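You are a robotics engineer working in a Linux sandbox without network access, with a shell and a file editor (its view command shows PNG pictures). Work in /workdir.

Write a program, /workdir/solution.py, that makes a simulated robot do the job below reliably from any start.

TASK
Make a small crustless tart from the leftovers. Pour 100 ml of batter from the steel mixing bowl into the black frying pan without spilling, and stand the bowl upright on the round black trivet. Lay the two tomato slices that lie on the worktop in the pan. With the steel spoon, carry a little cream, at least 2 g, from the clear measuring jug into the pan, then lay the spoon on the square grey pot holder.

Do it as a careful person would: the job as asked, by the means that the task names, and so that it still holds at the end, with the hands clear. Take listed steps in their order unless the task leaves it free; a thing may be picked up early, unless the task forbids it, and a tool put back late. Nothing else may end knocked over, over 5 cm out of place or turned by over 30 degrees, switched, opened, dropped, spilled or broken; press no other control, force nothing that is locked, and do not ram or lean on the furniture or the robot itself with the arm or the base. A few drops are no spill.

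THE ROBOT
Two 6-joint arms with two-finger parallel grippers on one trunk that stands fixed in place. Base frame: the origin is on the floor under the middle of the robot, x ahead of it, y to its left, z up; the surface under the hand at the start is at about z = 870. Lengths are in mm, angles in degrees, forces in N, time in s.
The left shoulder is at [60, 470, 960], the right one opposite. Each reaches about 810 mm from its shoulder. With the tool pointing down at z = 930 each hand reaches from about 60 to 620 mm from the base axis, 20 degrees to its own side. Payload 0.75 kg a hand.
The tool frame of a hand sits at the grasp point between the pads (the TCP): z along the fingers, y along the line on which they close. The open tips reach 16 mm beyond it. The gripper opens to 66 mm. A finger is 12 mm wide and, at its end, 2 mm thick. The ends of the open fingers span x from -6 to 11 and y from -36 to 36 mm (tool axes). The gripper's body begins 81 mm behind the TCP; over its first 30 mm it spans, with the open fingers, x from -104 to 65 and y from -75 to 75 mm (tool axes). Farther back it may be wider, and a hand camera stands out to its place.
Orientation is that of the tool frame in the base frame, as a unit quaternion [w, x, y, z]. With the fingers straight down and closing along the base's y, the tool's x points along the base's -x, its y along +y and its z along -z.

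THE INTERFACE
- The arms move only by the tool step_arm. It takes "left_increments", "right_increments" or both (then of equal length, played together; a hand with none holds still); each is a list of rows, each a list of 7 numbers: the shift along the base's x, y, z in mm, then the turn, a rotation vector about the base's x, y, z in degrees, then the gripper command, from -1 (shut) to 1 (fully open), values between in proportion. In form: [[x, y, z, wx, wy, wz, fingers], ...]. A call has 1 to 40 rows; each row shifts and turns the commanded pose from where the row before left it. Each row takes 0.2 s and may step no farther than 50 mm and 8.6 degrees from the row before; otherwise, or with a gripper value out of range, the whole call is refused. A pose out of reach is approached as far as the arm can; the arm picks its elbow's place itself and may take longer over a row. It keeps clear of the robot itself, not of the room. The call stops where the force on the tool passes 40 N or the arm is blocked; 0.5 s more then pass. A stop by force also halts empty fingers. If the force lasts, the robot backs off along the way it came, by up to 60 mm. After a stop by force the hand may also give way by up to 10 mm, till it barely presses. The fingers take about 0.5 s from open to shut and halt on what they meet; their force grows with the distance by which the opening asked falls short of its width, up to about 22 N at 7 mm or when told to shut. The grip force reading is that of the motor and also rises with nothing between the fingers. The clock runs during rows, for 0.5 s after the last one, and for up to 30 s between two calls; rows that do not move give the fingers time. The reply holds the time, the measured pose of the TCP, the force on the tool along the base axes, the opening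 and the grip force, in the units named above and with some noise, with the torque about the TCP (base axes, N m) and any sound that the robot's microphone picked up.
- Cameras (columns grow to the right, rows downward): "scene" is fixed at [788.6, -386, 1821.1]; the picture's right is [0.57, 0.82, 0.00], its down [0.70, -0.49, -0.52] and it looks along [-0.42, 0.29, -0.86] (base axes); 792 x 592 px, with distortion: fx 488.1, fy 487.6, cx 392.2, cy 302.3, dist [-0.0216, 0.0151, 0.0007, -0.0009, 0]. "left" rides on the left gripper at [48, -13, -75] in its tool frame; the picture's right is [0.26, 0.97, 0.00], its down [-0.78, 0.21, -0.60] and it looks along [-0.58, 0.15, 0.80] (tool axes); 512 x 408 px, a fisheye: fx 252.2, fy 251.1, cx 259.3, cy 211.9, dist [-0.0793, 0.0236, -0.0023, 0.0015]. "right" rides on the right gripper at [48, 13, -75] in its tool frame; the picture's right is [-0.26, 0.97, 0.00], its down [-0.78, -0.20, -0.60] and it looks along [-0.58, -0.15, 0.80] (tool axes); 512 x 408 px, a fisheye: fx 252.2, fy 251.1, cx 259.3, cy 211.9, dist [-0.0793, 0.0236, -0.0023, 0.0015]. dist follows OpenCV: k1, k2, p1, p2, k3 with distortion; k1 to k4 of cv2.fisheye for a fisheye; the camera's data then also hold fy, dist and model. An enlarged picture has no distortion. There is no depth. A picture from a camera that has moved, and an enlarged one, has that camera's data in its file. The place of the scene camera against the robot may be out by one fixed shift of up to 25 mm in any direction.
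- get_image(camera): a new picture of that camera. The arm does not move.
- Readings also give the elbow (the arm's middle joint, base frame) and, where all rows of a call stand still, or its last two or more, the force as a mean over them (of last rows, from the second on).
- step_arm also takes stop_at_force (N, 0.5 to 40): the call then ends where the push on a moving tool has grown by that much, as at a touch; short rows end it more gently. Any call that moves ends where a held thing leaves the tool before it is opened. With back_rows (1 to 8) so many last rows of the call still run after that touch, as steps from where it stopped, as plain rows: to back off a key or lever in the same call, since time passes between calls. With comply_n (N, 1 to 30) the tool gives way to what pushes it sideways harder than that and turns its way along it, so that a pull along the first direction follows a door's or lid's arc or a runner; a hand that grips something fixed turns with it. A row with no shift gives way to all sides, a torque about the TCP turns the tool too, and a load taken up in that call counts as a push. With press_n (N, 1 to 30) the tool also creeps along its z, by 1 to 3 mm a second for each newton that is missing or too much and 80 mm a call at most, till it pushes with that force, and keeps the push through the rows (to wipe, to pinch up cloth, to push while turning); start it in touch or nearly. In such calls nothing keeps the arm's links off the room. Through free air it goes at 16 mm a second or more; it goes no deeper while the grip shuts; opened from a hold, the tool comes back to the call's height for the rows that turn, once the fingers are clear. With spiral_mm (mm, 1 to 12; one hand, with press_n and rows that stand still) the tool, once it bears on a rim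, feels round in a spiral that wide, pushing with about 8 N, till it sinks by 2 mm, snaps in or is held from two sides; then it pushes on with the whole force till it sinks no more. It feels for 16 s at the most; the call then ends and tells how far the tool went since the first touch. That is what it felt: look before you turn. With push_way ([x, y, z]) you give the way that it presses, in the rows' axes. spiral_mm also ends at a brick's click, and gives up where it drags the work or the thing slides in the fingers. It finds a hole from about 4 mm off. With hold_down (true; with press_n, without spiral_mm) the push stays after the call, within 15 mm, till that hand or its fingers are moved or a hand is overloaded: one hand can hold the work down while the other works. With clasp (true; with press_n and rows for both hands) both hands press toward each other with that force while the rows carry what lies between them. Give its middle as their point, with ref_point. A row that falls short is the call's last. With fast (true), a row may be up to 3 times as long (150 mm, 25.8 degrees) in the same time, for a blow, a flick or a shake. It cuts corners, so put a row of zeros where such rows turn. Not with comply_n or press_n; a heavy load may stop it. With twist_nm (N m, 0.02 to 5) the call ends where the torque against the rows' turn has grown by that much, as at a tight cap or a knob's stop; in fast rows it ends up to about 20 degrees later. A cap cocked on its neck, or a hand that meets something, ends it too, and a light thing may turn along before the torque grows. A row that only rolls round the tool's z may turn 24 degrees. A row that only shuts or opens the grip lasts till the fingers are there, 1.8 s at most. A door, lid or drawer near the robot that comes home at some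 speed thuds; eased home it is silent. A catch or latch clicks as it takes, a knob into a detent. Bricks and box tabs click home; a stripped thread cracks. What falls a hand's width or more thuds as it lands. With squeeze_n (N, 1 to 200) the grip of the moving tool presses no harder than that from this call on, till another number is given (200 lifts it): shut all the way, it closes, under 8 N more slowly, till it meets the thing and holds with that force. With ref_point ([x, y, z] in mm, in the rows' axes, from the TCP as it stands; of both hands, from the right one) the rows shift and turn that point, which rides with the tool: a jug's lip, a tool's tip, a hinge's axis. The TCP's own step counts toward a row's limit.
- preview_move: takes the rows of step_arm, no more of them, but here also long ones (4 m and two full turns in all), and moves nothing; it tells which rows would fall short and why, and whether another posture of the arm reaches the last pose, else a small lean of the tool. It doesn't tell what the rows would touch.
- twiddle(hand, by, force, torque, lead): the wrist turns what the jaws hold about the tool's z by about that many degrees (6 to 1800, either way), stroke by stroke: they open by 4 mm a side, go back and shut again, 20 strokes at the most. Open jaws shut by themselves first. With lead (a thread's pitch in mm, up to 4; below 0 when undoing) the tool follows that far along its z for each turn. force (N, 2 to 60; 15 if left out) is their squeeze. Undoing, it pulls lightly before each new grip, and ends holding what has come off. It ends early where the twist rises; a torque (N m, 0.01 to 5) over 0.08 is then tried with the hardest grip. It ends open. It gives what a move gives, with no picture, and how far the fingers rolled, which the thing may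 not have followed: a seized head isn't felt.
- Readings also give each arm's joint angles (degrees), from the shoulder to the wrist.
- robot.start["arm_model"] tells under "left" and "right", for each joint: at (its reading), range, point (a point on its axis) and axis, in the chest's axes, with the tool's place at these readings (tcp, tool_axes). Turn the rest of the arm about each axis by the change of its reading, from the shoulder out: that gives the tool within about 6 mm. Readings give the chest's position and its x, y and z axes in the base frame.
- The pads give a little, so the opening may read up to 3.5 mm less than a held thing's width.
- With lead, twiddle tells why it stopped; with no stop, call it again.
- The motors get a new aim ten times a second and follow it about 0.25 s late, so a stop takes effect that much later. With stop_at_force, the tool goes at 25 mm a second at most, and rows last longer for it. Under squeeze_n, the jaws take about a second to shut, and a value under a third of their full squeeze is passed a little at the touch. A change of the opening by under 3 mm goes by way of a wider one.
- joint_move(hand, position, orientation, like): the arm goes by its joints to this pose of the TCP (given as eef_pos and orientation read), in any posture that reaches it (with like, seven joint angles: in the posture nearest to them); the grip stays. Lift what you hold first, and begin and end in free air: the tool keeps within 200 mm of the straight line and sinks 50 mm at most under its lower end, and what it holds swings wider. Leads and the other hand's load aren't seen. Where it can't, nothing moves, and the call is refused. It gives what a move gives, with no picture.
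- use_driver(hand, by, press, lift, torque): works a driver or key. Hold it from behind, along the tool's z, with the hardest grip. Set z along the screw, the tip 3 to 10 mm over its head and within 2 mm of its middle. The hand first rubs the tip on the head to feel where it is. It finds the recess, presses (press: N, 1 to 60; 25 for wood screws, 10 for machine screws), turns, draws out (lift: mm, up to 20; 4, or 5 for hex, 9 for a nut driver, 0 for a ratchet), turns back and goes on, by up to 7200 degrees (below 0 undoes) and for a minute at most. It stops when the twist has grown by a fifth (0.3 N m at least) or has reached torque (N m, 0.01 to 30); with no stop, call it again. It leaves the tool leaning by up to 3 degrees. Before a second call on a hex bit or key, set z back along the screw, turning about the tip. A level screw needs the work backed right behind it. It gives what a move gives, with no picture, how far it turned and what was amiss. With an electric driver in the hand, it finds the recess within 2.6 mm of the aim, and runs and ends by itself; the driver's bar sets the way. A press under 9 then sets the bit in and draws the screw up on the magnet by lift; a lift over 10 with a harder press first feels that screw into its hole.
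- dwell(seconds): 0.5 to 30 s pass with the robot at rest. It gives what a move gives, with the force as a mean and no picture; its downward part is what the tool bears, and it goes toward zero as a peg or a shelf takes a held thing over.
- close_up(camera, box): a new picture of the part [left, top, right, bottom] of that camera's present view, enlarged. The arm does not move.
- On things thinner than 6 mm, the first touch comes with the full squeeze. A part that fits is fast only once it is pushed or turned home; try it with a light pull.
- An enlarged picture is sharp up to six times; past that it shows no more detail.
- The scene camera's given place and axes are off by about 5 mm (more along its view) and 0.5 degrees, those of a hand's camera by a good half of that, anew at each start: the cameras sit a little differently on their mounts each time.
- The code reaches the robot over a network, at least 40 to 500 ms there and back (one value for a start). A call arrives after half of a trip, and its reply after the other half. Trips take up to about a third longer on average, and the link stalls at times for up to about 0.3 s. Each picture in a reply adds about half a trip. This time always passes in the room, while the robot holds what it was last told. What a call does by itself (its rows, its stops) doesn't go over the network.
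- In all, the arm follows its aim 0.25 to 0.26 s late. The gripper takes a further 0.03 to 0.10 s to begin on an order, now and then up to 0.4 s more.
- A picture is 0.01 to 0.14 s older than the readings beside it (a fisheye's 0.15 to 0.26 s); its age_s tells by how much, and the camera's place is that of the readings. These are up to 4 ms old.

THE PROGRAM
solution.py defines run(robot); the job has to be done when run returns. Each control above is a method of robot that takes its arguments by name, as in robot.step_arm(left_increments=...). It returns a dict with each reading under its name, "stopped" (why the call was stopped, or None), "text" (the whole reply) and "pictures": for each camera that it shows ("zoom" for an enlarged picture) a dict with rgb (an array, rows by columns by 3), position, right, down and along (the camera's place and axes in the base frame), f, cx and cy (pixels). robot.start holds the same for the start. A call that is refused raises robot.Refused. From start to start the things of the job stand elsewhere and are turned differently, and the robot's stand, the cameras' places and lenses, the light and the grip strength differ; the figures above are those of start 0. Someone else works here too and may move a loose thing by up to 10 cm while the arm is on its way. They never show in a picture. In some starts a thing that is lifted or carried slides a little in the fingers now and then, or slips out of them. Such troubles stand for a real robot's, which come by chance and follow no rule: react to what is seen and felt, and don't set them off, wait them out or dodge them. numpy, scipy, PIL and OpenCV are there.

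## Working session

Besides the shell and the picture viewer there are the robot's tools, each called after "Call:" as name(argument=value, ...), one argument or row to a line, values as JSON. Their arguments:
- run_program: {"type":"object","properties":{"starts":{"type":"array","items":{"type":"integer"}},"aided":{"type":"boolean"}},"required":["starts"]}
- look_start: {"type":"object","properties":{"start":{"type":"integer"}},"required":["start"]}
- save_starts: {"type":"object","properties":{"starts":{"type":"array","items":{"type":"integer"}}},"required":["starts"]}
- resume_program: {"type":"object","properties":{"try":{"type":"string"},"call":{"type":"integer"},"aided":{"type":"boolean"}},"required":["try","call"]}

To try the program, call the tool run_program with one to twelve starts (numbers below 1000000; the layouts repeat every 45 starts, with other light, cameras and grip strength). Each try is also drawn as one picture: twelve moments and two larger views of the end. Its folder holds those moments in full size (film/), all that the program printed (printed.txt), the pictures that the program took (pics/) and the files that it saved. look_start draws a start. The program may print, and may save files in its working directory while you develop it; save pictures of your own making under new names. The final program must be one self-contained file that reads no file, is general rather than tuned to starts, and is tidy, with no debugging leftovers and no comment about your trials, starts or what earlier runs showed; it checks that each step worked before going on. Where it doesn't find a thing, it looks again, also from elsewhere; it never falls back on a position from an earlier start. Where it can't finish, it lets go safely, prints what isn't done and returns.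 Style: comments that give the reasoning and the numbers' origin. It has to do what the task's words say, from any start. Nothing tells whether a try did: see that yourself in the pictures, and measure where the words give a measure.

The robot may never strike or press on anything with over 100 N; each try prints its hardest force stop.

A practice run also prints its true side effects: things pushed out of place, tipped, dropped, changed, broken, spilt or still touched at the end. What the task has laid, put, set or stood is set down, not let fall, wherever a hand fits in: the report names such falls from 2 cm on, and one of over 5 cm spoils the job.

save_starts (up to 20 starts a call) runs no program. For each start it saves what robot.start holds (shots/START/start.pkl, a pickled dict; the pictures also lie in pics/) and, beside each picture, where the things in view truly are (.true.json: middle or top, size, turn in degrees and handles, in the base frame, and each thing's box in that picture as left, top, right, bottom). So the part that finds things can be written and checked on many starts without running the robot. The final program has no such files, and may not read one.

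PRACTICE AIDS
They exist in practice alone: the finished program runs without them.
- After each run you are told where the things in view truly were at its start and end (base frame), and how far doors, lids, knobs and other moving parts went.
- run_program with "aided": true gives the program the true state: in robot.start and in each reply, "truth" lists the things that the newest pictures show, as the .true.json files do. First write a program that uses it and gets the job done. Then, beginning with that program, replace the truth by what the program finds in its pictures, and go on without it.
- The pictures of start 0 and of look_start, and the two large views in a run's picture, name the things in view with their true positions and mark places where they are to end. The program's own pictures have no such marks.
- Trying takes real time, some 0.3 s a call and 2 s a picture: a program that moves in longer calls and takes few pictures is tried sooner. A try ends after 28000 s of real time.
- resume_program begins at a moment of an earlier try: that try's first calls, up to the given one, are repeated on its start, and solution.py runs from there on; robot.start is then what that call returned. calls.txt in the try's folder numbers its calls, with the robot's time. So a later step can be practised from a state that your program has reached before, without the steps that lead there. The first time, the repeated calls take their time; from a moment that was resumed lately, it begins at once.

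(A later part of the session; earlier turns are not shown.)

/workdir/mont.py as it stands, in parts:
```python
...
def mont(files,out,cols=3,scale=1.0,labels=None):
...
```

View /workdir/v/a.png

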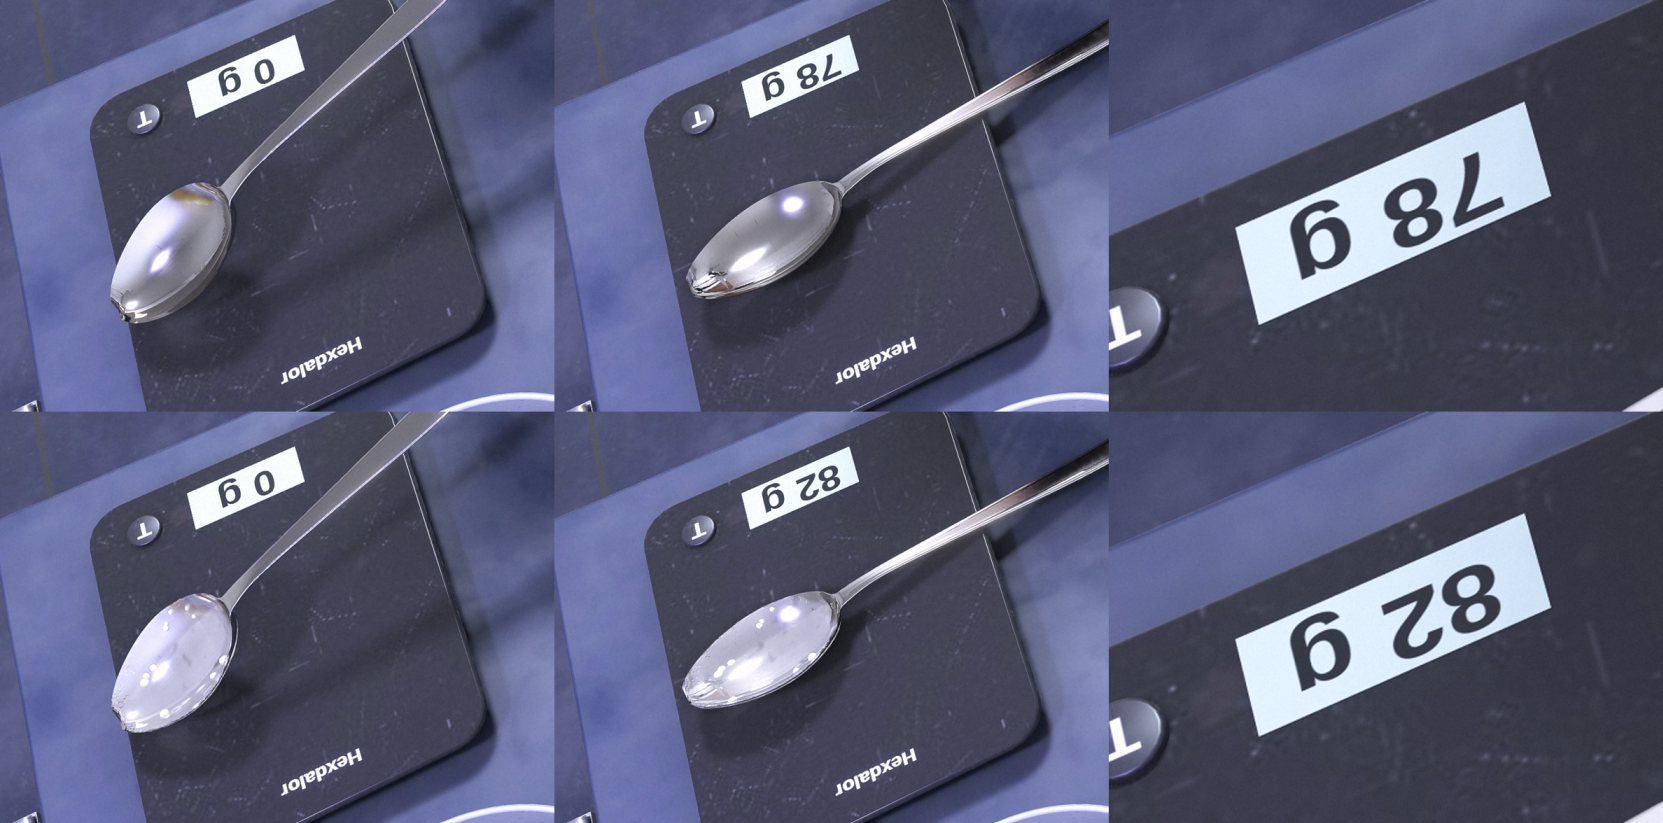

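```bash
cd /workdir && ls runs | tail -12 && ls runs/026_start30 && cat runs/026_start30/log.txt | tail -30
```

```text
016_start30
017_start30
018_start30
019_start30
020_start30
021_start30
022_start30
023_start30
024_start30
025_start30
026_start30
027_start30
a0.json
a0.png
a6.json
a6.png
calls.txt
film
film.png
log.txt
pics
printed.txt
sc.json
sc.png
solution.py
w0.json
w0.png
w1.json
w1.png
w2.json
w2.png
r t=74.9 p [ 184.8 3.2 1052.4] err [-2.5 -4.2 -2.6] [-1.6 1.1 0.1] F [ -1.8 -12.6 0.4] w 1.8 33.1 q [ 91. 5. 122. -119. 51. 42.]
>> spoon ([281.0, 76.0, 1025.0], [[255.0, 50.0, 1033.0]], 45.0, 12, [987.0, 1064.0]) real [ 200.5 -9.2 1042.9] w 1.8
r t=79.3 p [ 246.1 62.6 1020.7] err [-3.2 -2.8 -3.7] [-1.6 0.9 0.3] F [ -3.3 -14.4 0.3] w 1.9 33.3 q [ 82. 16. 106. -112. 37. 31.]
r t=83.8 p [ 218.3 45.3 1016.3] err [0.2 0.1 0.8] [-1.6 1.3 0.1] F [1.4 2.4 5.6] w 1.8 33.1 q [ 85. 19. 116. -136. 57. 57.]
r t=85.9 p [ 200.9 30.7 1005.8] err [-0.4 0.1 0.6] [-1.8 1. 0.3] F [0.9 2.9 5.3] w 1.8 33.7 q [ 88. 21. 121. -139. 66. 63.]
r t=90.4 p [ 97. -71.9 1002.8] err [-2.2 2. -7.5] [-3.1 0.3 0.5] F [-2.6 12.4 -2.9] w 1.9 33.1 q [ 110. 12. 141. -122. 84. 64.]
r t=93.1 p [ 95.8 -140.5 1001.1] err [-0.2 -0.3 1.9] [-1.5 0.9 0.6] F [ 6.9 -7.5 4.7] w 1.9 33.4 q [120. 14. 140. -95. 98. 62.]
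r t=97.4 p [ 264.2 -135. 990.4] err [-3.3 -1.5 -6.3] [-2.9 1.2 0. ] F [-2. -4.2 -2.8] w 1.8 32.9 q [ 81. 12. 146. -130. 83. 70.]
r t=100.0 p [ 291.5 -133. 1015.5] err [ -3.7 -1.2 -11.2] [-2.6 1.8 0.3] F [-1.3 2.1 -5.2] w 1.8 32.9 q [ 76. -6. 136. -105. 48. 34.]
r t=102.5 p [ 387.4 -105.8 1112.8] err [-4.5 1.1 -2.1] [-1.1 1.6 0.2] F [ -8.7 -12.5 -9.4] w 1.8 33.3 q [ 57. 6. 80. -24. 66. -57.]
>> spoon ([451.0, -78.0, 1015.0], [[431.0, -86.0, 1046.0]], 23.0, 57, [897.0, 1133.0]) real [ 384.6 -104.8 1113.6] w 1.8
r t=112.4 p [ 95.9 -140.6 1001.5] err [-0.1 -0.4 2.3] [-1.7 1.1 0.5] F [ 6.3 -6.5 4.5] w 1.8 33.1 q [120. 14. 140. -95. 98. 62.]
r t=115.1 p [ 101.6 -74.8 1115.4] err [ -3.9 3. -10.5] [-3.1 0.1 0.2] F [ -0.6 1.1 -11.3] w 1.9 33.6 q [ 110. -9. 133. -111. 70. 34.]
r t=121.8 p [ 356. -448.9 1055.1] err [-3. 2.1 5.2] [0.8 0.7 0.4] F [3.3 5.8 2.8] w 1.9 32.9 q [ 42. 1. 124. -69. 103. 40.]
r t=123.6 p [ 360.7 -462.3 1019.4] err [-2.8 1.2 5.7] [1.3 0.7 0.4] F [1.9 3.4 4.7] w 1.8 32.9 q [ 38. 1. 126. -66. 95. 42.]
r fix t=124.5 p [ 363.1 -463.8 1013.5] err [-3.2 0.8 5.5] [1.8 0.7 0.1] F [-2. 0.6 4.9] w 1.9 32.7 q [ 38. 3. 126. -66. 95. 44.]
>> spoon ([371.0, -587.0, 956.0], [[363.0, -553.0, 971.0]], -77.0, 24, [892.0, 1020.0]) real [ 351. -471.4 999.9] w 1.9
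r grip t=125.9 p [ 364.2 -463.7 1013.4] err [-2.1 0.9 5.4] [1.7 0.5 0.2] F [-2.6 -0.8 4.3] w 9.8 0.1 q [ 38. 3. 126. -66. 95. 44.]
r grip t=127.0 p [ 364.5 -464. 1013.8] err [-1.8 0.6 5.8] [1.5 0.3 0.3] F [-1.5 -1.5 4.3] w 24.3 0.2 q [ 38. 3. 127. -66. 95. 44.]
r grip t=128.2 p [ 364.3 -465. 1014.3] err [-2. -0.4 6.3] [1.4 0.2 0.1] F [-0.4 -2. 2.9] w 45.1 0.1 q [ 38. 3. 127. -67. 95. 44.]
r t=130.9 p [ 346.4 -420.6 1024.8] err [-4.3 -1.8 4.3] [1.1 0.9 0.3] F [-7.7 -9.2 -0.4] w 45.4 0.0 q [ 46. 4. 122. -62. 102. 44.]
r t=132.8 p [ 350.3 -413.9 1165.7] err [-0.4 4.9 -4.8] [0. 2.2 0.3] F [ 1.9 -0.3 -8.2] w 45.4 0.0 q [ 46. -4. 104. -70. 114. 16.]
>> spoon ([369.0, -569.0, 891.0], [[360.0, -533.0, 888.0]], -77.0, 5, [869.0, 914.0]) real [ 347.1 -420.3 1151.1] w 45.4
```

```bash
cd /workdir && cat src/geom.py src/kin.py src/ex.py; cat mk.py last.py mont.py
```

```text
import numpy as np, cv2
from scipy.spatial.transform import Rotation as Rot
from scipy.optimize import least_squares
from scipy import ndimage

def unit(v):
    v=np.asarray(v,float); return v/np.linalg.norm(v,axis=-1,keepdims=True)
def turn(axis,deg):
    return Rot.from_rotvec(unit(axis)*np.radians(deg)).as_matrix()
def rotvec(R): return np.degrees(Rot.from_matrix(R).as_rotvec())
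def from_rotvec(v): return Rot.from_rotvec(np.radians(v)).as_matrix()
def from_quat(q): return Rot.from_quat([q[1],q[2],q[3],q[0]]).as_matrix()

class View:
    def __init__(s,pic):
        s.rgb=pic['rgb']; s.p=np.array(pic['position'],float)
        u,_,vt=np.linalg.svd(np.array([pic['right'],pic['down'],pic['along']],float).T); s.R=u@vt
        s.f=np.array([pic['f'],pic.get('fy',pic['f'])]); s.c=np.array([pic['cx'],pic['cy']])
        s.model=pic.get('model'); s.k=np.array(pic.get('dist',np.zeros(5)),float)
    def project(s,P):
        return s.pixel((np.asarray(P,float)-s.p)@s.R)
    def pixel(s,q):
        k=s.k
        if s.model=='fisheye':
            r=np.hypot(q[...,0],q[...,1])+1e-9; t=np.arctan2(r,q[...,2]); t2=t*t
            xy=q[...,:2]*(t*(1+t2*(k[0]+t2*(k[1]+t2*(k[2]+t2*k[3]))))/r)[...,None]
        else:
            xy=s.distort(q[...,:2]/np.maximum(q[...,2:],1e-6))
        return xy*s.f+s.c
    def distort(s,xy):
        k=s.k; x,y=xy[...,0],xy[...,1]; r2=x*x+y*y; g=1+r2*(k[0]+r2*(k[1]+r2*k[4]))
        return np.stack([x*g+2*k[2]*x*y+k[3]*(r2+2*x*x),y*g+k[2]*(r2+2*y*y)+2*k[3]*x*y],-1)
    def ray(s,uv):
        d=(np.asarray(uv,float)-s.c)/s.f; k=s.k
        if s.model=='fisheye':
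            r=np.linalg.norm(d,axis=-1)+1e-9; t=r.copy()
            for _ in range(12):
                t2=t*t; t=r/(1+t2*(k[0]+t2*(k[1]+t2*(k[2]+t2*k[3]))))
            q=np.concatenate([d*(np.sin(t)/r)[...,None],np.cos(t)[...,None]],-1)
        else:
            xy=d.copy()
            for _ in range(12): xy=xy+d-s.distort(xy)
            q=unit(np.concatenate([xy,np.ones_like(xy[...,:1])],-1))
        return q@s.R.T
    def on_level(s,uv,z):
        d=s.ray(uv); return s.p+d*((z-s.p[2])/d[...,2:])
    def plan(s,x0,x1,y0,y1,z,step):
        X,Y=np.meshgrid(np.arange(x0,x1,step),np.arange(y0,y1,step),indexing='ij')
        uv=s.project(np.stack([X,Y,np.full_like(X,z,dtype=float)],-1)).astype(np.float32)
        return cv2.remap(s.rgb,uv[...,0],uv[...,1],cv2.INTER_LINEAR)
from geom import *
X,Y,Z=np.eye(3)
DOWN=np.diag([-1.,1.,-1.])
class Chain:
    def __init__(s,start,side):
        m=start['arm_model'][side]; live=[0,1,3,4,5,6]
        o=np.array(start['chest position'],float)
        s.at=np.array(m['at'])[live]; s.range=np.array(m['range'])[live]
        s.point=np.array(m['point'])[live]+o; s.axis=unit(np.array(m['axis'])[live])
        s.tcp=np.array(m['tcp'])+o
        u,_,vt=np.linalg.svd(np.array(m['tool_axes']).T); s.R=u@vt
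        s.shoulder=s.point[1]
    def forward(s,q):
        R=np.eye(3); t=np.zeros(3); pts=[]; axes=[]
        Q=Rot.from_rotvec(s.axis*np.radians(q-s.at)[:,None]).as_matrix()
        for i in range(6):
            pts.append(R@s.point[i]+t); axes.append(R@s.axis[i])
            t=t+R@(s.point[i]-Q[i]@s.point[i]); R=R@Q[i]
        return R@s.tcp+t,R@s.R,np.array(pts),np.array(axes)
    def solve(s,p,R,q):
        q=np.array(q,float)
        for _ in range(60):
            p1,R1,pts,axes=s.forward(q)
            e=np.r_[p-p1,200*np.radians(rotvec(R@R1.T))]
            if np.linalg.norm(e)<0.05: break
            J=np.r_[np.cross(axes,p1-pts).T,200*axes.T]
            d=np.degrees(J.T@np.linalg.solve(J@J.T+25*np.eye(6),e))
            q=np.clip(q+d*min(1,20/np.abs(d).max()),s.range[:,0],s.range[:,1]); q[2]=max(q[2],13)
        return q,np.linalg.norm(e)
from kin import *
import pickle,time,json
np.set_printoptions(precision=1,suppress=True,linewidth=200)
KNOWN=('stopped','text','time','chest position','chest axes','truth','pictures')
def T(r):
    d={}
    for x in r.get('truth',[]):
        n=x['name'].split()[-1]
        if n=='slice': n='big' if x['size'][0]>44 else 'small'
        if 'clear' in x['name']: n='clear'
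        d[n]=x
    return d
def aim(z,ydir):
    z=unit(z); y=unit(ydir-z*(z@ydir)); return np.array([np.cross(y,z),y,z]).T
class Arm:
    def __init__(s,robot,side):
        s.robot=robot; s.side=side
        st=robot.start
        s.chain=Chain(MODEL,side)
        if side+'_eef_pos' not in st: st=robot.dwell(seconds=0.5)
        s.read(st); s.cp=s.p.copy(); s.cR=s.R.copy(); s.g=1. if s.w>60 else -1.
    def read(s,r):
        k=s.side+'_'; s.r=r
        s.p=np.array(r[k+'eef_pos']); s.R=from_quat(r[k+'orientation']); s.F=np.array(r[k+'contact_force']); s.M=np.array(r[k+'moment'])
        s.w=r[k+'gripper_width']; s.ff=r[k+'finger_force']; s.q=np.delete(r[k+'joint angles'],2)
    def rows(s,poses,v=25,w=5):
        rows=[]
        for p,R in poses:
            p=np.array(p,float); d=p-s.cp; rv=rotvec(R@s.cR.T)
            n=int(max(1,np.ceil(np.linalg.norm(d)/v-1e-6),np.ceil(np.linalg.norm(rv)/w-1e-6)))
            rows+=[[*(d/n),*(rv/n),s.g]]*n; s.cp=p; s.cR=R
        return rows
    def send(s,rows,tag='',**kw):
        for i in range(0,len(rows),40):
            r=s.robot.step_arm(**{s.side+'_increments':[[float(x) for x in a] for a in rows[i:i+40]]},**kw); s.read(r)
            if r['stopped']: break
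        print(f"{s.side[0]} {tag} t={r['time']} p",s.p,'err',s.p-s.cp,rotvec(s.R@s.cR.T),'F',s.F,'w',s.w,s.ff,'q',s.q.round(),r['stopped'] or '',[(k,v) for k,v in r.items() if k not in KNOWN and 'allow' not in k and not k.startswith(('left_','right_'))] or '')
        if r['stopped'] or np.linalg.norm(s.p-s.cp)>35: s.cp=s.p.copy(); s.cR=s.R.copy(); print('RESYNC')
        return r
    def go(s,p,R=None,v=25,w=5,tag='',**kw):
        return s.send(s.rows([(p,s.cR if R is None else R)],v,w),tag,**kw)
    def path(s,poses,v=25,w=5,tag='',**kw): return s.send(s.rows(poses,v,w),tag,**kw)
    def grip(s,mm,n=1,**kw):
        s.g=float(np.clip(mm/33-1,-1,1)); return s.send([[0,0,0,0,0,0,s.g]]*n,'grip',**kw)
    def pic(s,name,cam=None):
        r=s.robot.get_image(camera=cam or s.side); p=list(r['pictures'].values())[0]
        keep(name,p,s,r); return View(p)
    def zoom(s,name,view,P,half,cam='scene'):
        uv=view.project(P); h=half*view.f[0]/np.linalg.norm(P-view.p); H,W=view.rgb.shape[:2]
        box=[max(0,uv[0]-h*1.33),max(0,uv[1]-h),min(W,uv[0]+h*1.33),min(H,uv[1]+h)]
        r=s.robot.close_up(camera=cam,box=[int(b) for b in box]); p=r['pictures']['zoom']; keep(name,p,s,r); return View(p)
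def keep(name,p,arm,r):
    cv2.imwrite(name+'.png',p['rgb'][:,:,::-1])
    d={k:(v.tolist() if hasattr(v,'tolist') else v) for k,v in p.items() if k!='rgb'}
    d.update(q=arm.q.tolist(),tcp=arm.p.tolist(),R=arm.R.tolist(),side=arm.side,w=arm.w,truth=T(r))
    json.dump(d,open(name+'.json','w'))
import builtins
def print(*a):
    with open('log.txt','a') as f: builtins.print(' '.join(' '.join(map(str,a)).split()),file=f)
OFF={'right':np.array([-1.54,-1.0,0.61,5.13,-1.58,0.23]),'left':np.array([-0.37,-0.25,0.01,0.64,0.57,-0.93])}
def real(a):
    q,_=a.chain.solve(a.p,a.R,a.q); return a.chain.forward(q+OFF[a.side])[:2]
def order(a,p,R):
    q,e=a.chain.solve(np.array(p,float),R,a.q)
    if e>8: raise RuntimeError(f'UNREACH {p} {e} {q}')
    return a.chain.forward(q-OFF[a.side])[:2]
def to(a,p,R,fix=0,**kw):
    P,Q=order(a,p,R); r=a.go(P,Q,**kw)
    for i in range(fix):
        if np.linalg.norm(P-a.p)<2: break
        r=a.go(a.cp+(P-a.p),Q@a.R.T@a.cR,tag='fix')
    return r
def show(a,k):
    t=T(a.r).get(k); print('   ',k,t and (t['centre'],t['yaw'],t['tilt'],t['foot_top_z']),'real',real(a)[0])
MODEL={'arm_model': {'left': {'at': [59.52, 9.69, 0.0, 61.49, 0.0, 109.48, 59.41], 'range': [[-175.0, 175.0], [-104.0, 70.0], [0.0, 0.0], [2.0, 178.0], [-175.0, 175.0], [-105.0, 126.0], [-175.0, 175.0]], 'point': [[60.0, 470.0, -48.0], [60.0, 470.0, 0.0], [60.0, 470.0, 0.0], [115.4, 375.9, 285.7], [211.4, 212.7, 350.2], [259.4, 131.1, 382.4], [258.8, 132.2, 277.7]], 'axis': [[0.0, 0.0, -1.0], [0.8618, 0.5072, 0.0], [0.0, 0.0, 0.0], [0.8618, 0.5072, 0.0], [-0.4801, 0.8158, -0.3225], [0.8619, 0.5072, 0.0], [0.0059, -0.0101, 0.9999]], 'slides': [False, False, False, False, False, False, False], 'tcp': [258.3, 133.2, 182.7], 'tool_axes': [[-1.0, 0.0011, 0.0052], [0.0012, 0.9999, 0.0101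], [-0.0051, 0.0101, -0.9999]]}, 'right': {'at': [60.05, 17.88, 0.0, 49.67, -0.07, 113.13, 59.84], 'range': [[-175.0, 175.0], [-104.0, 70.0], [0.0, 0.0], [2.0, 178.0], [-175.0, 175.0], [-105.0, 126.0], [-175.0, 175.0]], 'point': [[60.0, -470.0, -48.1], [60.0, -470.0, 0.0], [60.0, -470.0, 0.0], [134.3, -341.1, 267.2], [226.6, -180.9, 343.6], [272.7, -100.8, 381.8], [272.2, -102.0, 277.0]], 'axis': [[0.0, 0.0, 1.0], [-0.8665, 0.4992, 0.0], [0.0, 0.0, 0.0], [-0.8665, 0.4992, 0.0], [0.4614, 0.8008, 0.3818], [-0.8662, 0.4996, -0.0012], [-0.005, -0.011, -0.9999]], 'slides': [False, False, False, False, False, False, False], 'tcp': [271.8, -103.0, 182.0], 'tool_axes': [[-1.0, -0.0023, 0.0042], [-0.0024, 0.9999, -0.0109], [-0.0042, -0.011, -0.9999]]}}, 'chest position': [-0.2, -0.1, 960.0]}
def touch(a,n=12):
    for i in range(n):
        z=a.p[2]; a.go(a.cp-Z*3,tag='dn')
        if z-a.p[2]<0.7 and a.p[2]-a.cp[2]>7: break
    a.go(np.r_[a.cp[:2],a.p[2]-1],tag='relax')
import sys,re
out=''
for f in ['src/geom.py','src/kin.py','src/ex.py']+sys.argv[1:]:
    out+=re.sub(r'(?m)^from (geom|kin|ex) import \*\n','',open(f).read())+'\n'
open('solution.py','w').write(out)
import sys,glob,os
from mont import mont
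d=sorted(glob.glob('runs/*'),key=os.path.getmtime)[-1]; print(d)
N=[n for n in sys.argv[3:] if os.path.exists(f'{d}/{n}.png')]
if N: mont([f'{d}/{n}.png' for n in N],'v/a.png',int(sys.argv[1]),float(sys.argv[2]),N)
if os.path.exists(d+'/log.txt'): print(open(d+'/log.txt').read())
import sys,cv2,numpy as np
def mont(files,out,cols=3,scale=1.0,labels=None):
    ims=[cv2.imread(f) if isinstance(f,str) else f for f in files]
    h=min(i.shape[0] for i in ims); ims=[cv2.resize(i,(i.shape[1]*h//i.shape[0],h),interpolation=cv2.INTER_AREA) for i in ims]; w=max(i.shape[1] for i in ims)
    rows=(len(ims)+cols-1)//cols
    M=np.zeros((rows*h,cols*w,3),np.uint8)
    for k,i in enumerate(ims):
        r,c=divmod(k,cols); M[r*h:r*h+i.shape[0],c*w:c*w+i.shape[1]]=i
        if labels: cv2.putText(M,str(labels[k]),(c*w+5,r*h+22),0,0.7,(0,255,255),2)
    if scale!=1: M=cv2.resize(M,None,fx=scale,fy=scale,interpolation=cv2.INTER_AREA)
    cv2.imwrite(out,M)
```

```bash
cd /workdir && python3 -c "
from mont import mont
d='runs/026_start30'
N=['a6','w0','w1','w2']
mont([f'{d}/{n}.png' for n in N],'v/a.png',2,1.0,N)"; cat exp/sp.py exp/e8.py exp/e10.py exp/e11.py exp/head.py exp/weigh.py; ls exp
```

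```text
G=turn(Y,-40)@DOWN
TIP=np.array([117.,0,-5])
FLAT=aim(turn(Y,-7.5)@X,-Z); HOLD=np.array([-132.,0,-15])
def frame(head,pitch,roll=0): return turn(Z,head)@turn(Y,pitch)@turn(X,roll)
def rsp(tip,Q): return np.array(tip,float)+Q@(HOLD-TIP),Q@FLAT
def jugpose(J,u,al,lean=15):
    side=np.cross(Z,u)
    Gj=turn(u,lean)@aim(-Z+0.05*u,-u); g=J-u*58+Z*(1015-18)
    piv=J+u*52+Z*870; Q=turn(side,al)
    return piv+Q@(g-piv),Q@Gj
def show(a,k):
    t=T(a.r).get(k); print('>>',k,t and (t['centre'],t.get('handles'),t['yaw'],t['tilt'],t['foot_top_z'],[x for x in t.items() if x[0] not in('name','centre','handles','yaw','tilt','foot_top_z','size','box')]),'real',real(a)[0],'w',a.w)
G=turn(Y,-40)@DOWN
TIP=np.array([116.,0,-3])
def sp(tip,th):
    Q=turn(Y,th); return np.array(tip,float)-Q@TIP,Q@turn(Y,-PITCH[0])@G
PITCH=[0]
def run(robot):
    L,R=Arm(robot,'left'),Arm(robot,'right')
    t=T(robot.start); sc=View(robot.start['pictures']['scene'])
    z=G[:,2]; L.g=-0.1
    s=t['spoon']; tip=np.array([s['centre'][0]+25+4,s['centre'][1]+2,870.])
    to(L,tip-z*16+Z*100-X*50,G,v=35,w=8)
    L.g=1; to(L,tip-z*16+Z*25-X*60+Y*10,turn(Y,-60)@DOWN); L.zoom('jh',L.pic('j0'),np.array([440,160,940.]),90,'left'); L.g=-.1
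    to(L,tip-z*16+Z*45,G,v=8); to(L,tip-z*16+Z*20,G,v=5)
    e=order(L,tip-z*16,G)[0]-L.p; L.go(L.cp+[e[0],e[1],-18],v=4); touch(L)
    L.grip(0); show(L,'spoon')
    for d,v in ((-Z*2,4),(-X*30,6),(-X*30,6),(-X*50,10),(Z*50,10),(Z*50,10),(Z*110,15),(0*Z,1)):
        L.go(L.cp+d,v=v); show(L,'spoon')
    L.go(L.cp); show(L,'spoon')
    s=T(L.r)['spoon']; d=np.array(s['centre'])-s['handles'][0]; PITCH[0]=np.degrees(np.arctan2(-d[2],d[0])) if s['tilt']<8 else s['tilt']
    J=np.array([440,231,0.])
    to(L,*sp(J+[40,0,1080],0),fix=1,v=15); show(L,'spoon')
    R.go([400,30,1040],aim(Y*0.8-0.6*Z,Z),v=35,w=8)
    v=R.pic('r0'); L.pic('l0')
    to(L,*sp(J+[40,0,1020],48),fix=2,v=10,w=4); show(L,'spoon')
    L.go(L.cp-Z*60,v=6); show(L,'spoon')
    to(L,*sp(J+[40,0,910],50),fix=1,v=6); show(L,'spoon'); show(L,'jug')
    R.pic('r1'); L.pic('l1'); L.zoom('s1',sc,J+Z*950,100)
    off=L.cp-order(L,*sp(J+[40,0,910],50))[0]; off[2]=10
    P=[order(L,*sp(J+[42,0,h],np.degrees(np.arctan2(1024-h,100)))) for h in (920,930,940,960,980,1000,1024)]
    L.path([(p+off,Q) for p,Q in P],v=8,w=4); show(L,'spoon'); show(L,'jug')
    L.go(L.cp+Z*25,v=6); show(L,'spoon')
    v=R.pic('r2'); L.pic('l2'); L.zoom('s2',sc,J+Z*1040,70)
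    to(L,*sp([480,380,1050],0),v=10);to(L,*sp([520,360,920],0),v=10); L.zoom('s3',sc,np.array([480,360,920.]),70)
    to(L,*sp([520,360,900],50),v=10,w=3); robot.dwell(seconds=4); L.zoom('s4',sc,np.array([500,360,900.]),70); L.pic('l4')
def show(a,k):
    t=T(a.r).get(k); print('>>',k,t and (t['centre'],t.get('handles'),t['yaw'],t['tilt'],t['foot_top_z']),'real',real(a)[0],'w',a.w)
def run(robot):
    L,R=Arm(robot,'left'),Arm(robot,'right')
    sc=L.pic('sc','scene'); J=np.array([440,231,0.]); u=unit([-1,-1,0])
    H=np.array([370,60,1040.]); Q=frame(10,15); ax=(Q@FLAT)[:,2]
    R.g=0.3
    to(R,[230,-220,1100],turn(Z,45)@DOWN,v=35,w=8)
    to(R,H+Q@HOLD-ax*50-Y*150,Q@FLAT,v=35,w=8)
    to(L,H-X*80,Q@G); to(L,H,Q@G,1); show(L,'spoon')
    to(R,H+Q@HOLD-ax*50,Q@FLAT,2); R.pic('h0'); L.pic('hl')
    R.go(R.cp+ax*50,v=8); e=order(R,H+Q@HOLD,Q@FLAT)[0]-R.p; R.go(R.cp+e); R.pic('h1'); R.zoom('hs',sc,H-X*80,140)
    R.grip(0); show(R,'spoon'); L.grip(40); show(R,'spoon')
    L.go(L.cp-(Q@G)[:,2]*70); show(R,'spoon'); R.pic('h2')
    to(R,*rsp(J+u*220+Z*1030,frame(45,5))); show(R,'spoon')
    p,Gj=jugpose(J,u,0); z=Gj[:,2]
    to(L,p-z*90,Gj); to(L,p-z*45,Gj,2); L.pic('j0'); L.go(L.cp+z*45,v=8); L.go(L.cp+order(L,p,Gj)[0]-L.p)
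    L.grip(12); L.grip(0); show(L,'jug')
    for al in (10,20,30,40):
        L.path([order(L,*jugpose(J,u,a)) for a in (al-5,al)],v=6,w=2); show(L,'jug')
    L.pic('j1'); R.pic('j2'); R.zoom('js',sc,J+u*80+Z*980,140)
def show(a,k):
    t=T(a.r).get(k); print('>>',k,t and (t['centre'],t.get('handles'),t['yaw'],t['tilt'],t['foot_top_z']),'real',real(a)[0],'w',a.w)
def run(robot):
    L,R=Arm(robot,'left'),Arm(robot,'right')
    R.cp=R.p-[-1.3,0,-5.4]; R.cR=from_rotvec([2.8,-.4,0])@R.R; L.cp=L.p-[-.4,1.1,2.8]; L.cR=from_rotvec([1.3,-2.4,-.5])@L.R
    sc=L.pic('sc','scene'); J=np.array([440,231,0.]); u=unit([-1,-1,0])
    W=lambda *w:[order(R,*rsp(J+u*d+Z*z,frame(45,p))) for d,z,p in w]
    R.path(W((190,1020,8),(90,995,14)),v=10); show(R,'spoon'); L.pic('a0')
    R.path(W((20,962,17),(15,944,19)),v=6); show(R,'spoon'); L.pic('a1'); R.zoom('a2',sc,J+u*80+Z*980,100)
    R.path(W((18,962,11),(35,985,4),(60,1005,2)),v=4,w=2); show(R,'spoon'); show(L,'jug'); robot.dwell(seconds=3); L.pic('a3'); R.zoom('a4',sc,J+u*80+Z*980,100)
    R.path(W((200,1012,0),),v=8); show(R,'spoon')
    L.path([order(L,*jugpose(J,u,a)) for a in range(35,-1,-5)],v=6,w=2); show(L,'jug')
    L.grip(12); L.grip(40); show(L,'jug'); L.go(L.cp-L.R[:,2]*90,v=10); show(L,'jug')
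    P=np.array([490,-30,0.])
    to(R,*rsp(P+[20,10,1000],frame(25,0)),v=10,w=2); R.zoom('a5',sc,P+Z*950,140)
    to(R,*rsp(P+[20,10,960],frame(25,10)),v=5,w=2)
    to(R,*rsp(P+[20,10,910],frame(25,25)),v=5,w=2)
    to(R,*rsp(P+[20,10,900],frame(25,50)),v=8,w=3); robot.dwell(seconds=5); R.zoom('a6',sc,P+Z*900,140); show(R,'spoon')
    H=np.array([370,60,1040.]); Q=frame(10,15); z=(Q@G)[:,2]
    to(R,H+Q@HOLD,Q@FLAT,1); show(R,'spoon')
    to(L,H-z*80,Q@G); to(L,H-z*40,Q@G,1); L.pic('a7'); L.go(L.cp+z*40,v=8); L.grip(0); show(L,'spoon'); R.grip(43); show(L,'spoon')
    R.go(R.cp-R.R[:,2]*60); show(L,'spoon');R.zoom('a8',sc,P+Z*900,140)
def show(a,k):
    t=T(a.r).get(k); print('>>',k,t and (t['centre'],t.get('handles'),t['yaw'],t['tilt'],t['foot_top_z']),'real',real(a)[0],'w',a.w)
def run(robot):
    L,R=Arm(robot,'left'),Arm(robot,'right')
    R.cp=R.p-[-1.3,0,-5.4]; R.cR=from_rotvec([2.8,-.4,0])@R.R; L.cp=L.p-[-.4,1.1,2.8]; L.cR=from_rotvec([1.3,-2.4,-.5])@L.R
    sc=L.pic('sc','scene'); J=np.array([440,231,0.]); u=unit([-1,-1,0])
    W=lambda *w:[order(R,*rsp(J+u*d+Z*z,frame(45,p))) for d,z,p in w]
    R.path(W((190,1020,8),(90,995,14)),v=10); show(R,'spoon'); L.pic('a0')
    R.path(W((200,1012,0),(200,1100,5)),v=20,w=5)
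    R.path([order(R,*rsp(t,frame(h,p))) for t,h,p in (([480,-100,1100],10,5),([560,-400,1100],-35,5),([410,-690,1100],-75,5),([410,-690,960],-75,20))],v=30,w=5)
    to(R,*rsp([410,-690,896],frame(-75,27)),fix=1,v=8); show(R,'spoon'); R.zoom('w0',sc,np.array([380,-630,890.]),130)
    R.grip(10); R.grip(25); R.grip(45); R.go(R.cp-R.R[:,2]*50,v=5); R.go(R.cp+Z*150); robot.dwell(seconds=3); show(R,'spoon')
    R.zoom('w1',sc,np.array([380,-630,890.]),130); R.zoom('w2',sc,np.array([294,-630,890.]),50)
bowl.py
e1.py
e10.py
e11.py
e12.py
e2.py
e3.py
e4.py
e5.py
e6.py
e7.py
e8.py
e9.py
head.py
head2.py
sp.py
weigh.py
```

View /workdir/v/a.png

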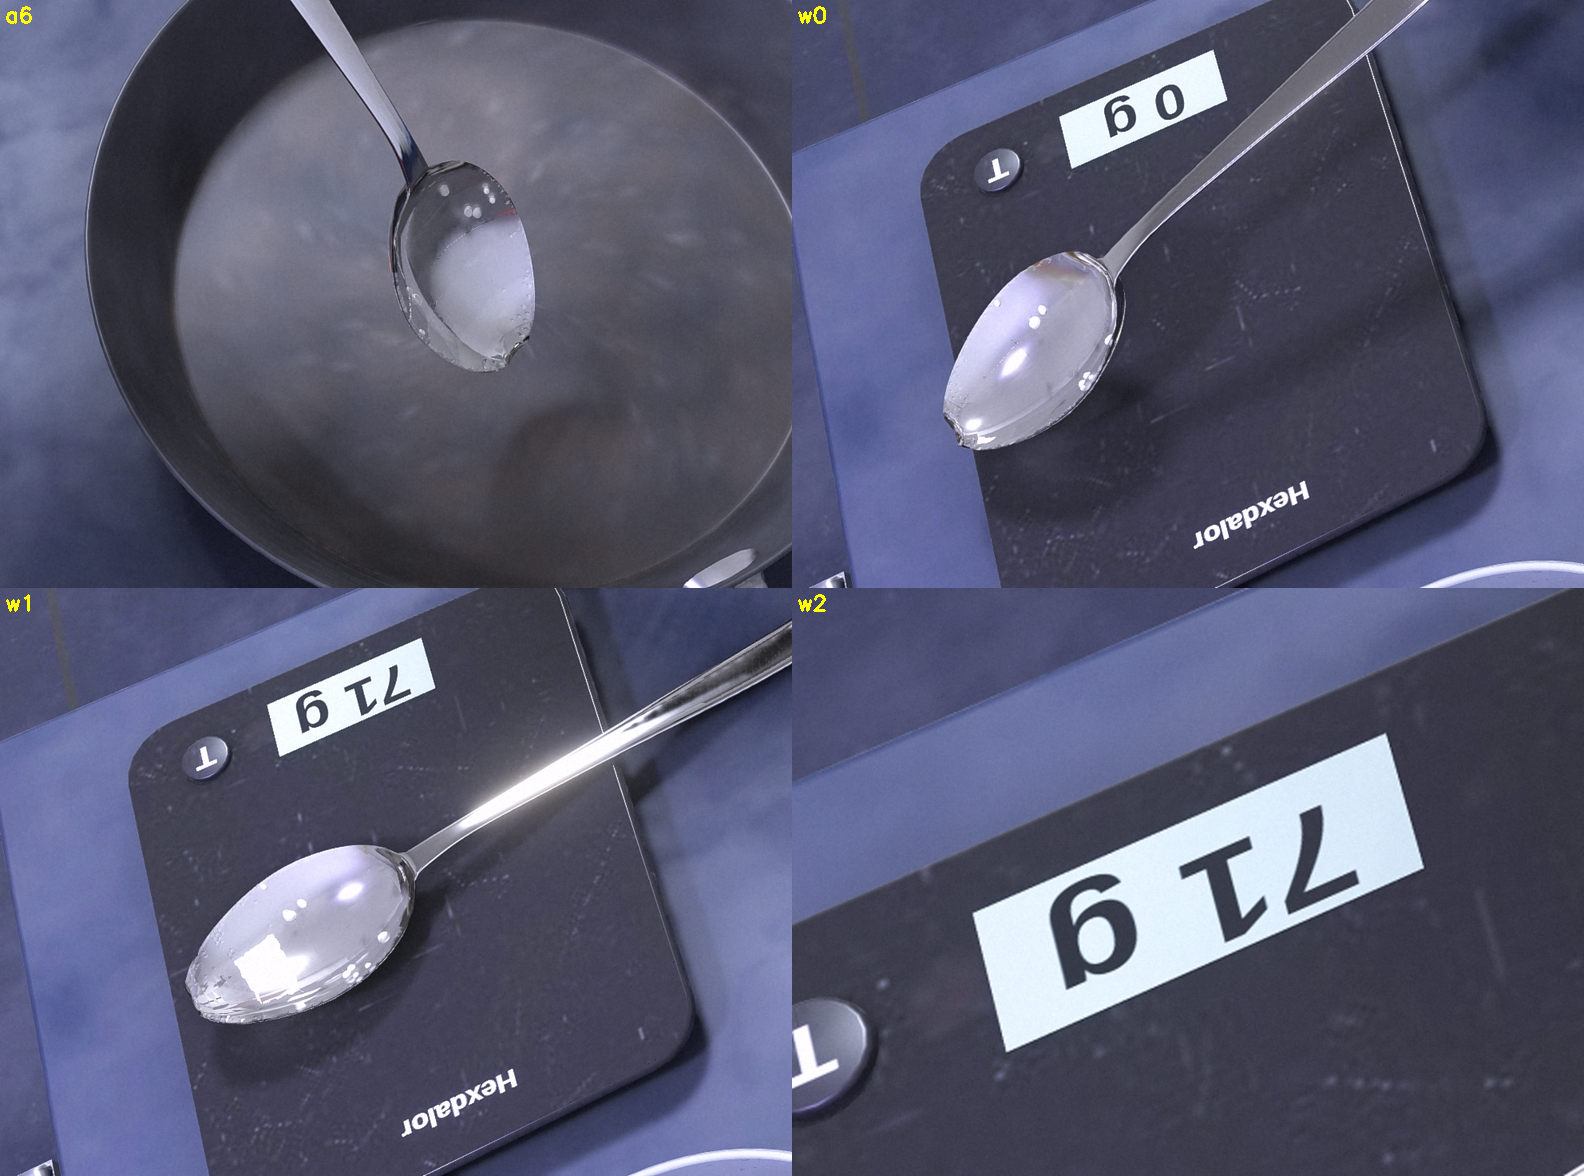

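```bash
cd /workdir && for r in 022 023 024 025 026; do echo == $r; grep '>> spoon' runs/${r}_start30/log.txt | tail -1; ls runs/${r}_start30 | tr '\n' ' '; echo; done; cat runs/026_start30/printed.txt | tail -30
```

```text
== 022
>> spoon ([281.0, 76.0, 1025.0], [[255.0, 50.0, 1033.0]], 45.0, 12, [987.0, 1064.0]) real [ 200.5 -9.2 1042.9] w 1.8
a0.json a0.png b0.json b0.png b1.json b1.png b2.json b2.png b3.json b3.png c0.json c0.png c1.json c1.png c2.json c2.png c3.json c3.png calls.txt film film.png log.txt pics printed.txt sc.json sc.png solution.py 
== 023
>> spoon ([320.0, 121.0, 1010.0], [[296.0, 96.0, 1024.0]], 46.0, 23, [948.0, 1072.0]) real [ 245.2 38.5 1050.3] w 1.8
a0.json a0.png b00.json b00.png b01.json b01.png b02.json b02.png b03.json b03.png b10.json b10.png b11.json b11.png b12.json b12.png b13.json b13.png b20.json b20.png b21.json b21.png b22.json b22.png b23.json b23.png b30.json b30.png b31.json b31.png b32.json b32.png b33.json b33.png b40.json b40.png b41.json b41.png b42.json b42.png b43.json b43.png b50.json b50.png b51.json b51.png b52.json b52.png b53.json b53.png b60.json b60.png b61.json b61.png b62.json b62.png b63.json b63.png calls.txt film film.png log.txt pics printed.txt sc.json sc.png solution.py 
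== 024
>> spoon ([366.0, -569.0, 892.0], [[357.0, -533.0, 888.0]], -75.0, 17, [863.0, 920.0]) real [ 347.6 -420.8 1152.5] w 45.4
a0.json a0.png calls.txt film film.png log.txt pics printed.txt sc.json sc.png solution.py w0.json w0.png w1.json w1.png w2.json w2.png 
== 025
>> spoon ([367.0, -570.0, 892.0], [[359.0, -533.0, 888.0]], -77.0, 17, [863.0, 920.0]) real [ 349. -423. 1152.3] w 44.5
a0.json a0.png calls.txt film film.png log.txt pics printed.txt sc.json sc.png solution.py w0.json w0.png w1.json w1.png w2.json w2.png 
== 026
>> spoon ([369.0, -569.0, 891.0], [[360.0, -533.0, 888.0]], -77.0, 5, [869.0, 914.0]) real [ 347.1 -420.3 1151.1] w 45.4
a0.json a0.png a6.json a6.png calls.txt film film.png log.txt pics printed.txt sc.json sc.png solution.py w0.json w0.png w1.json w1.png w2.json w2.png 
```

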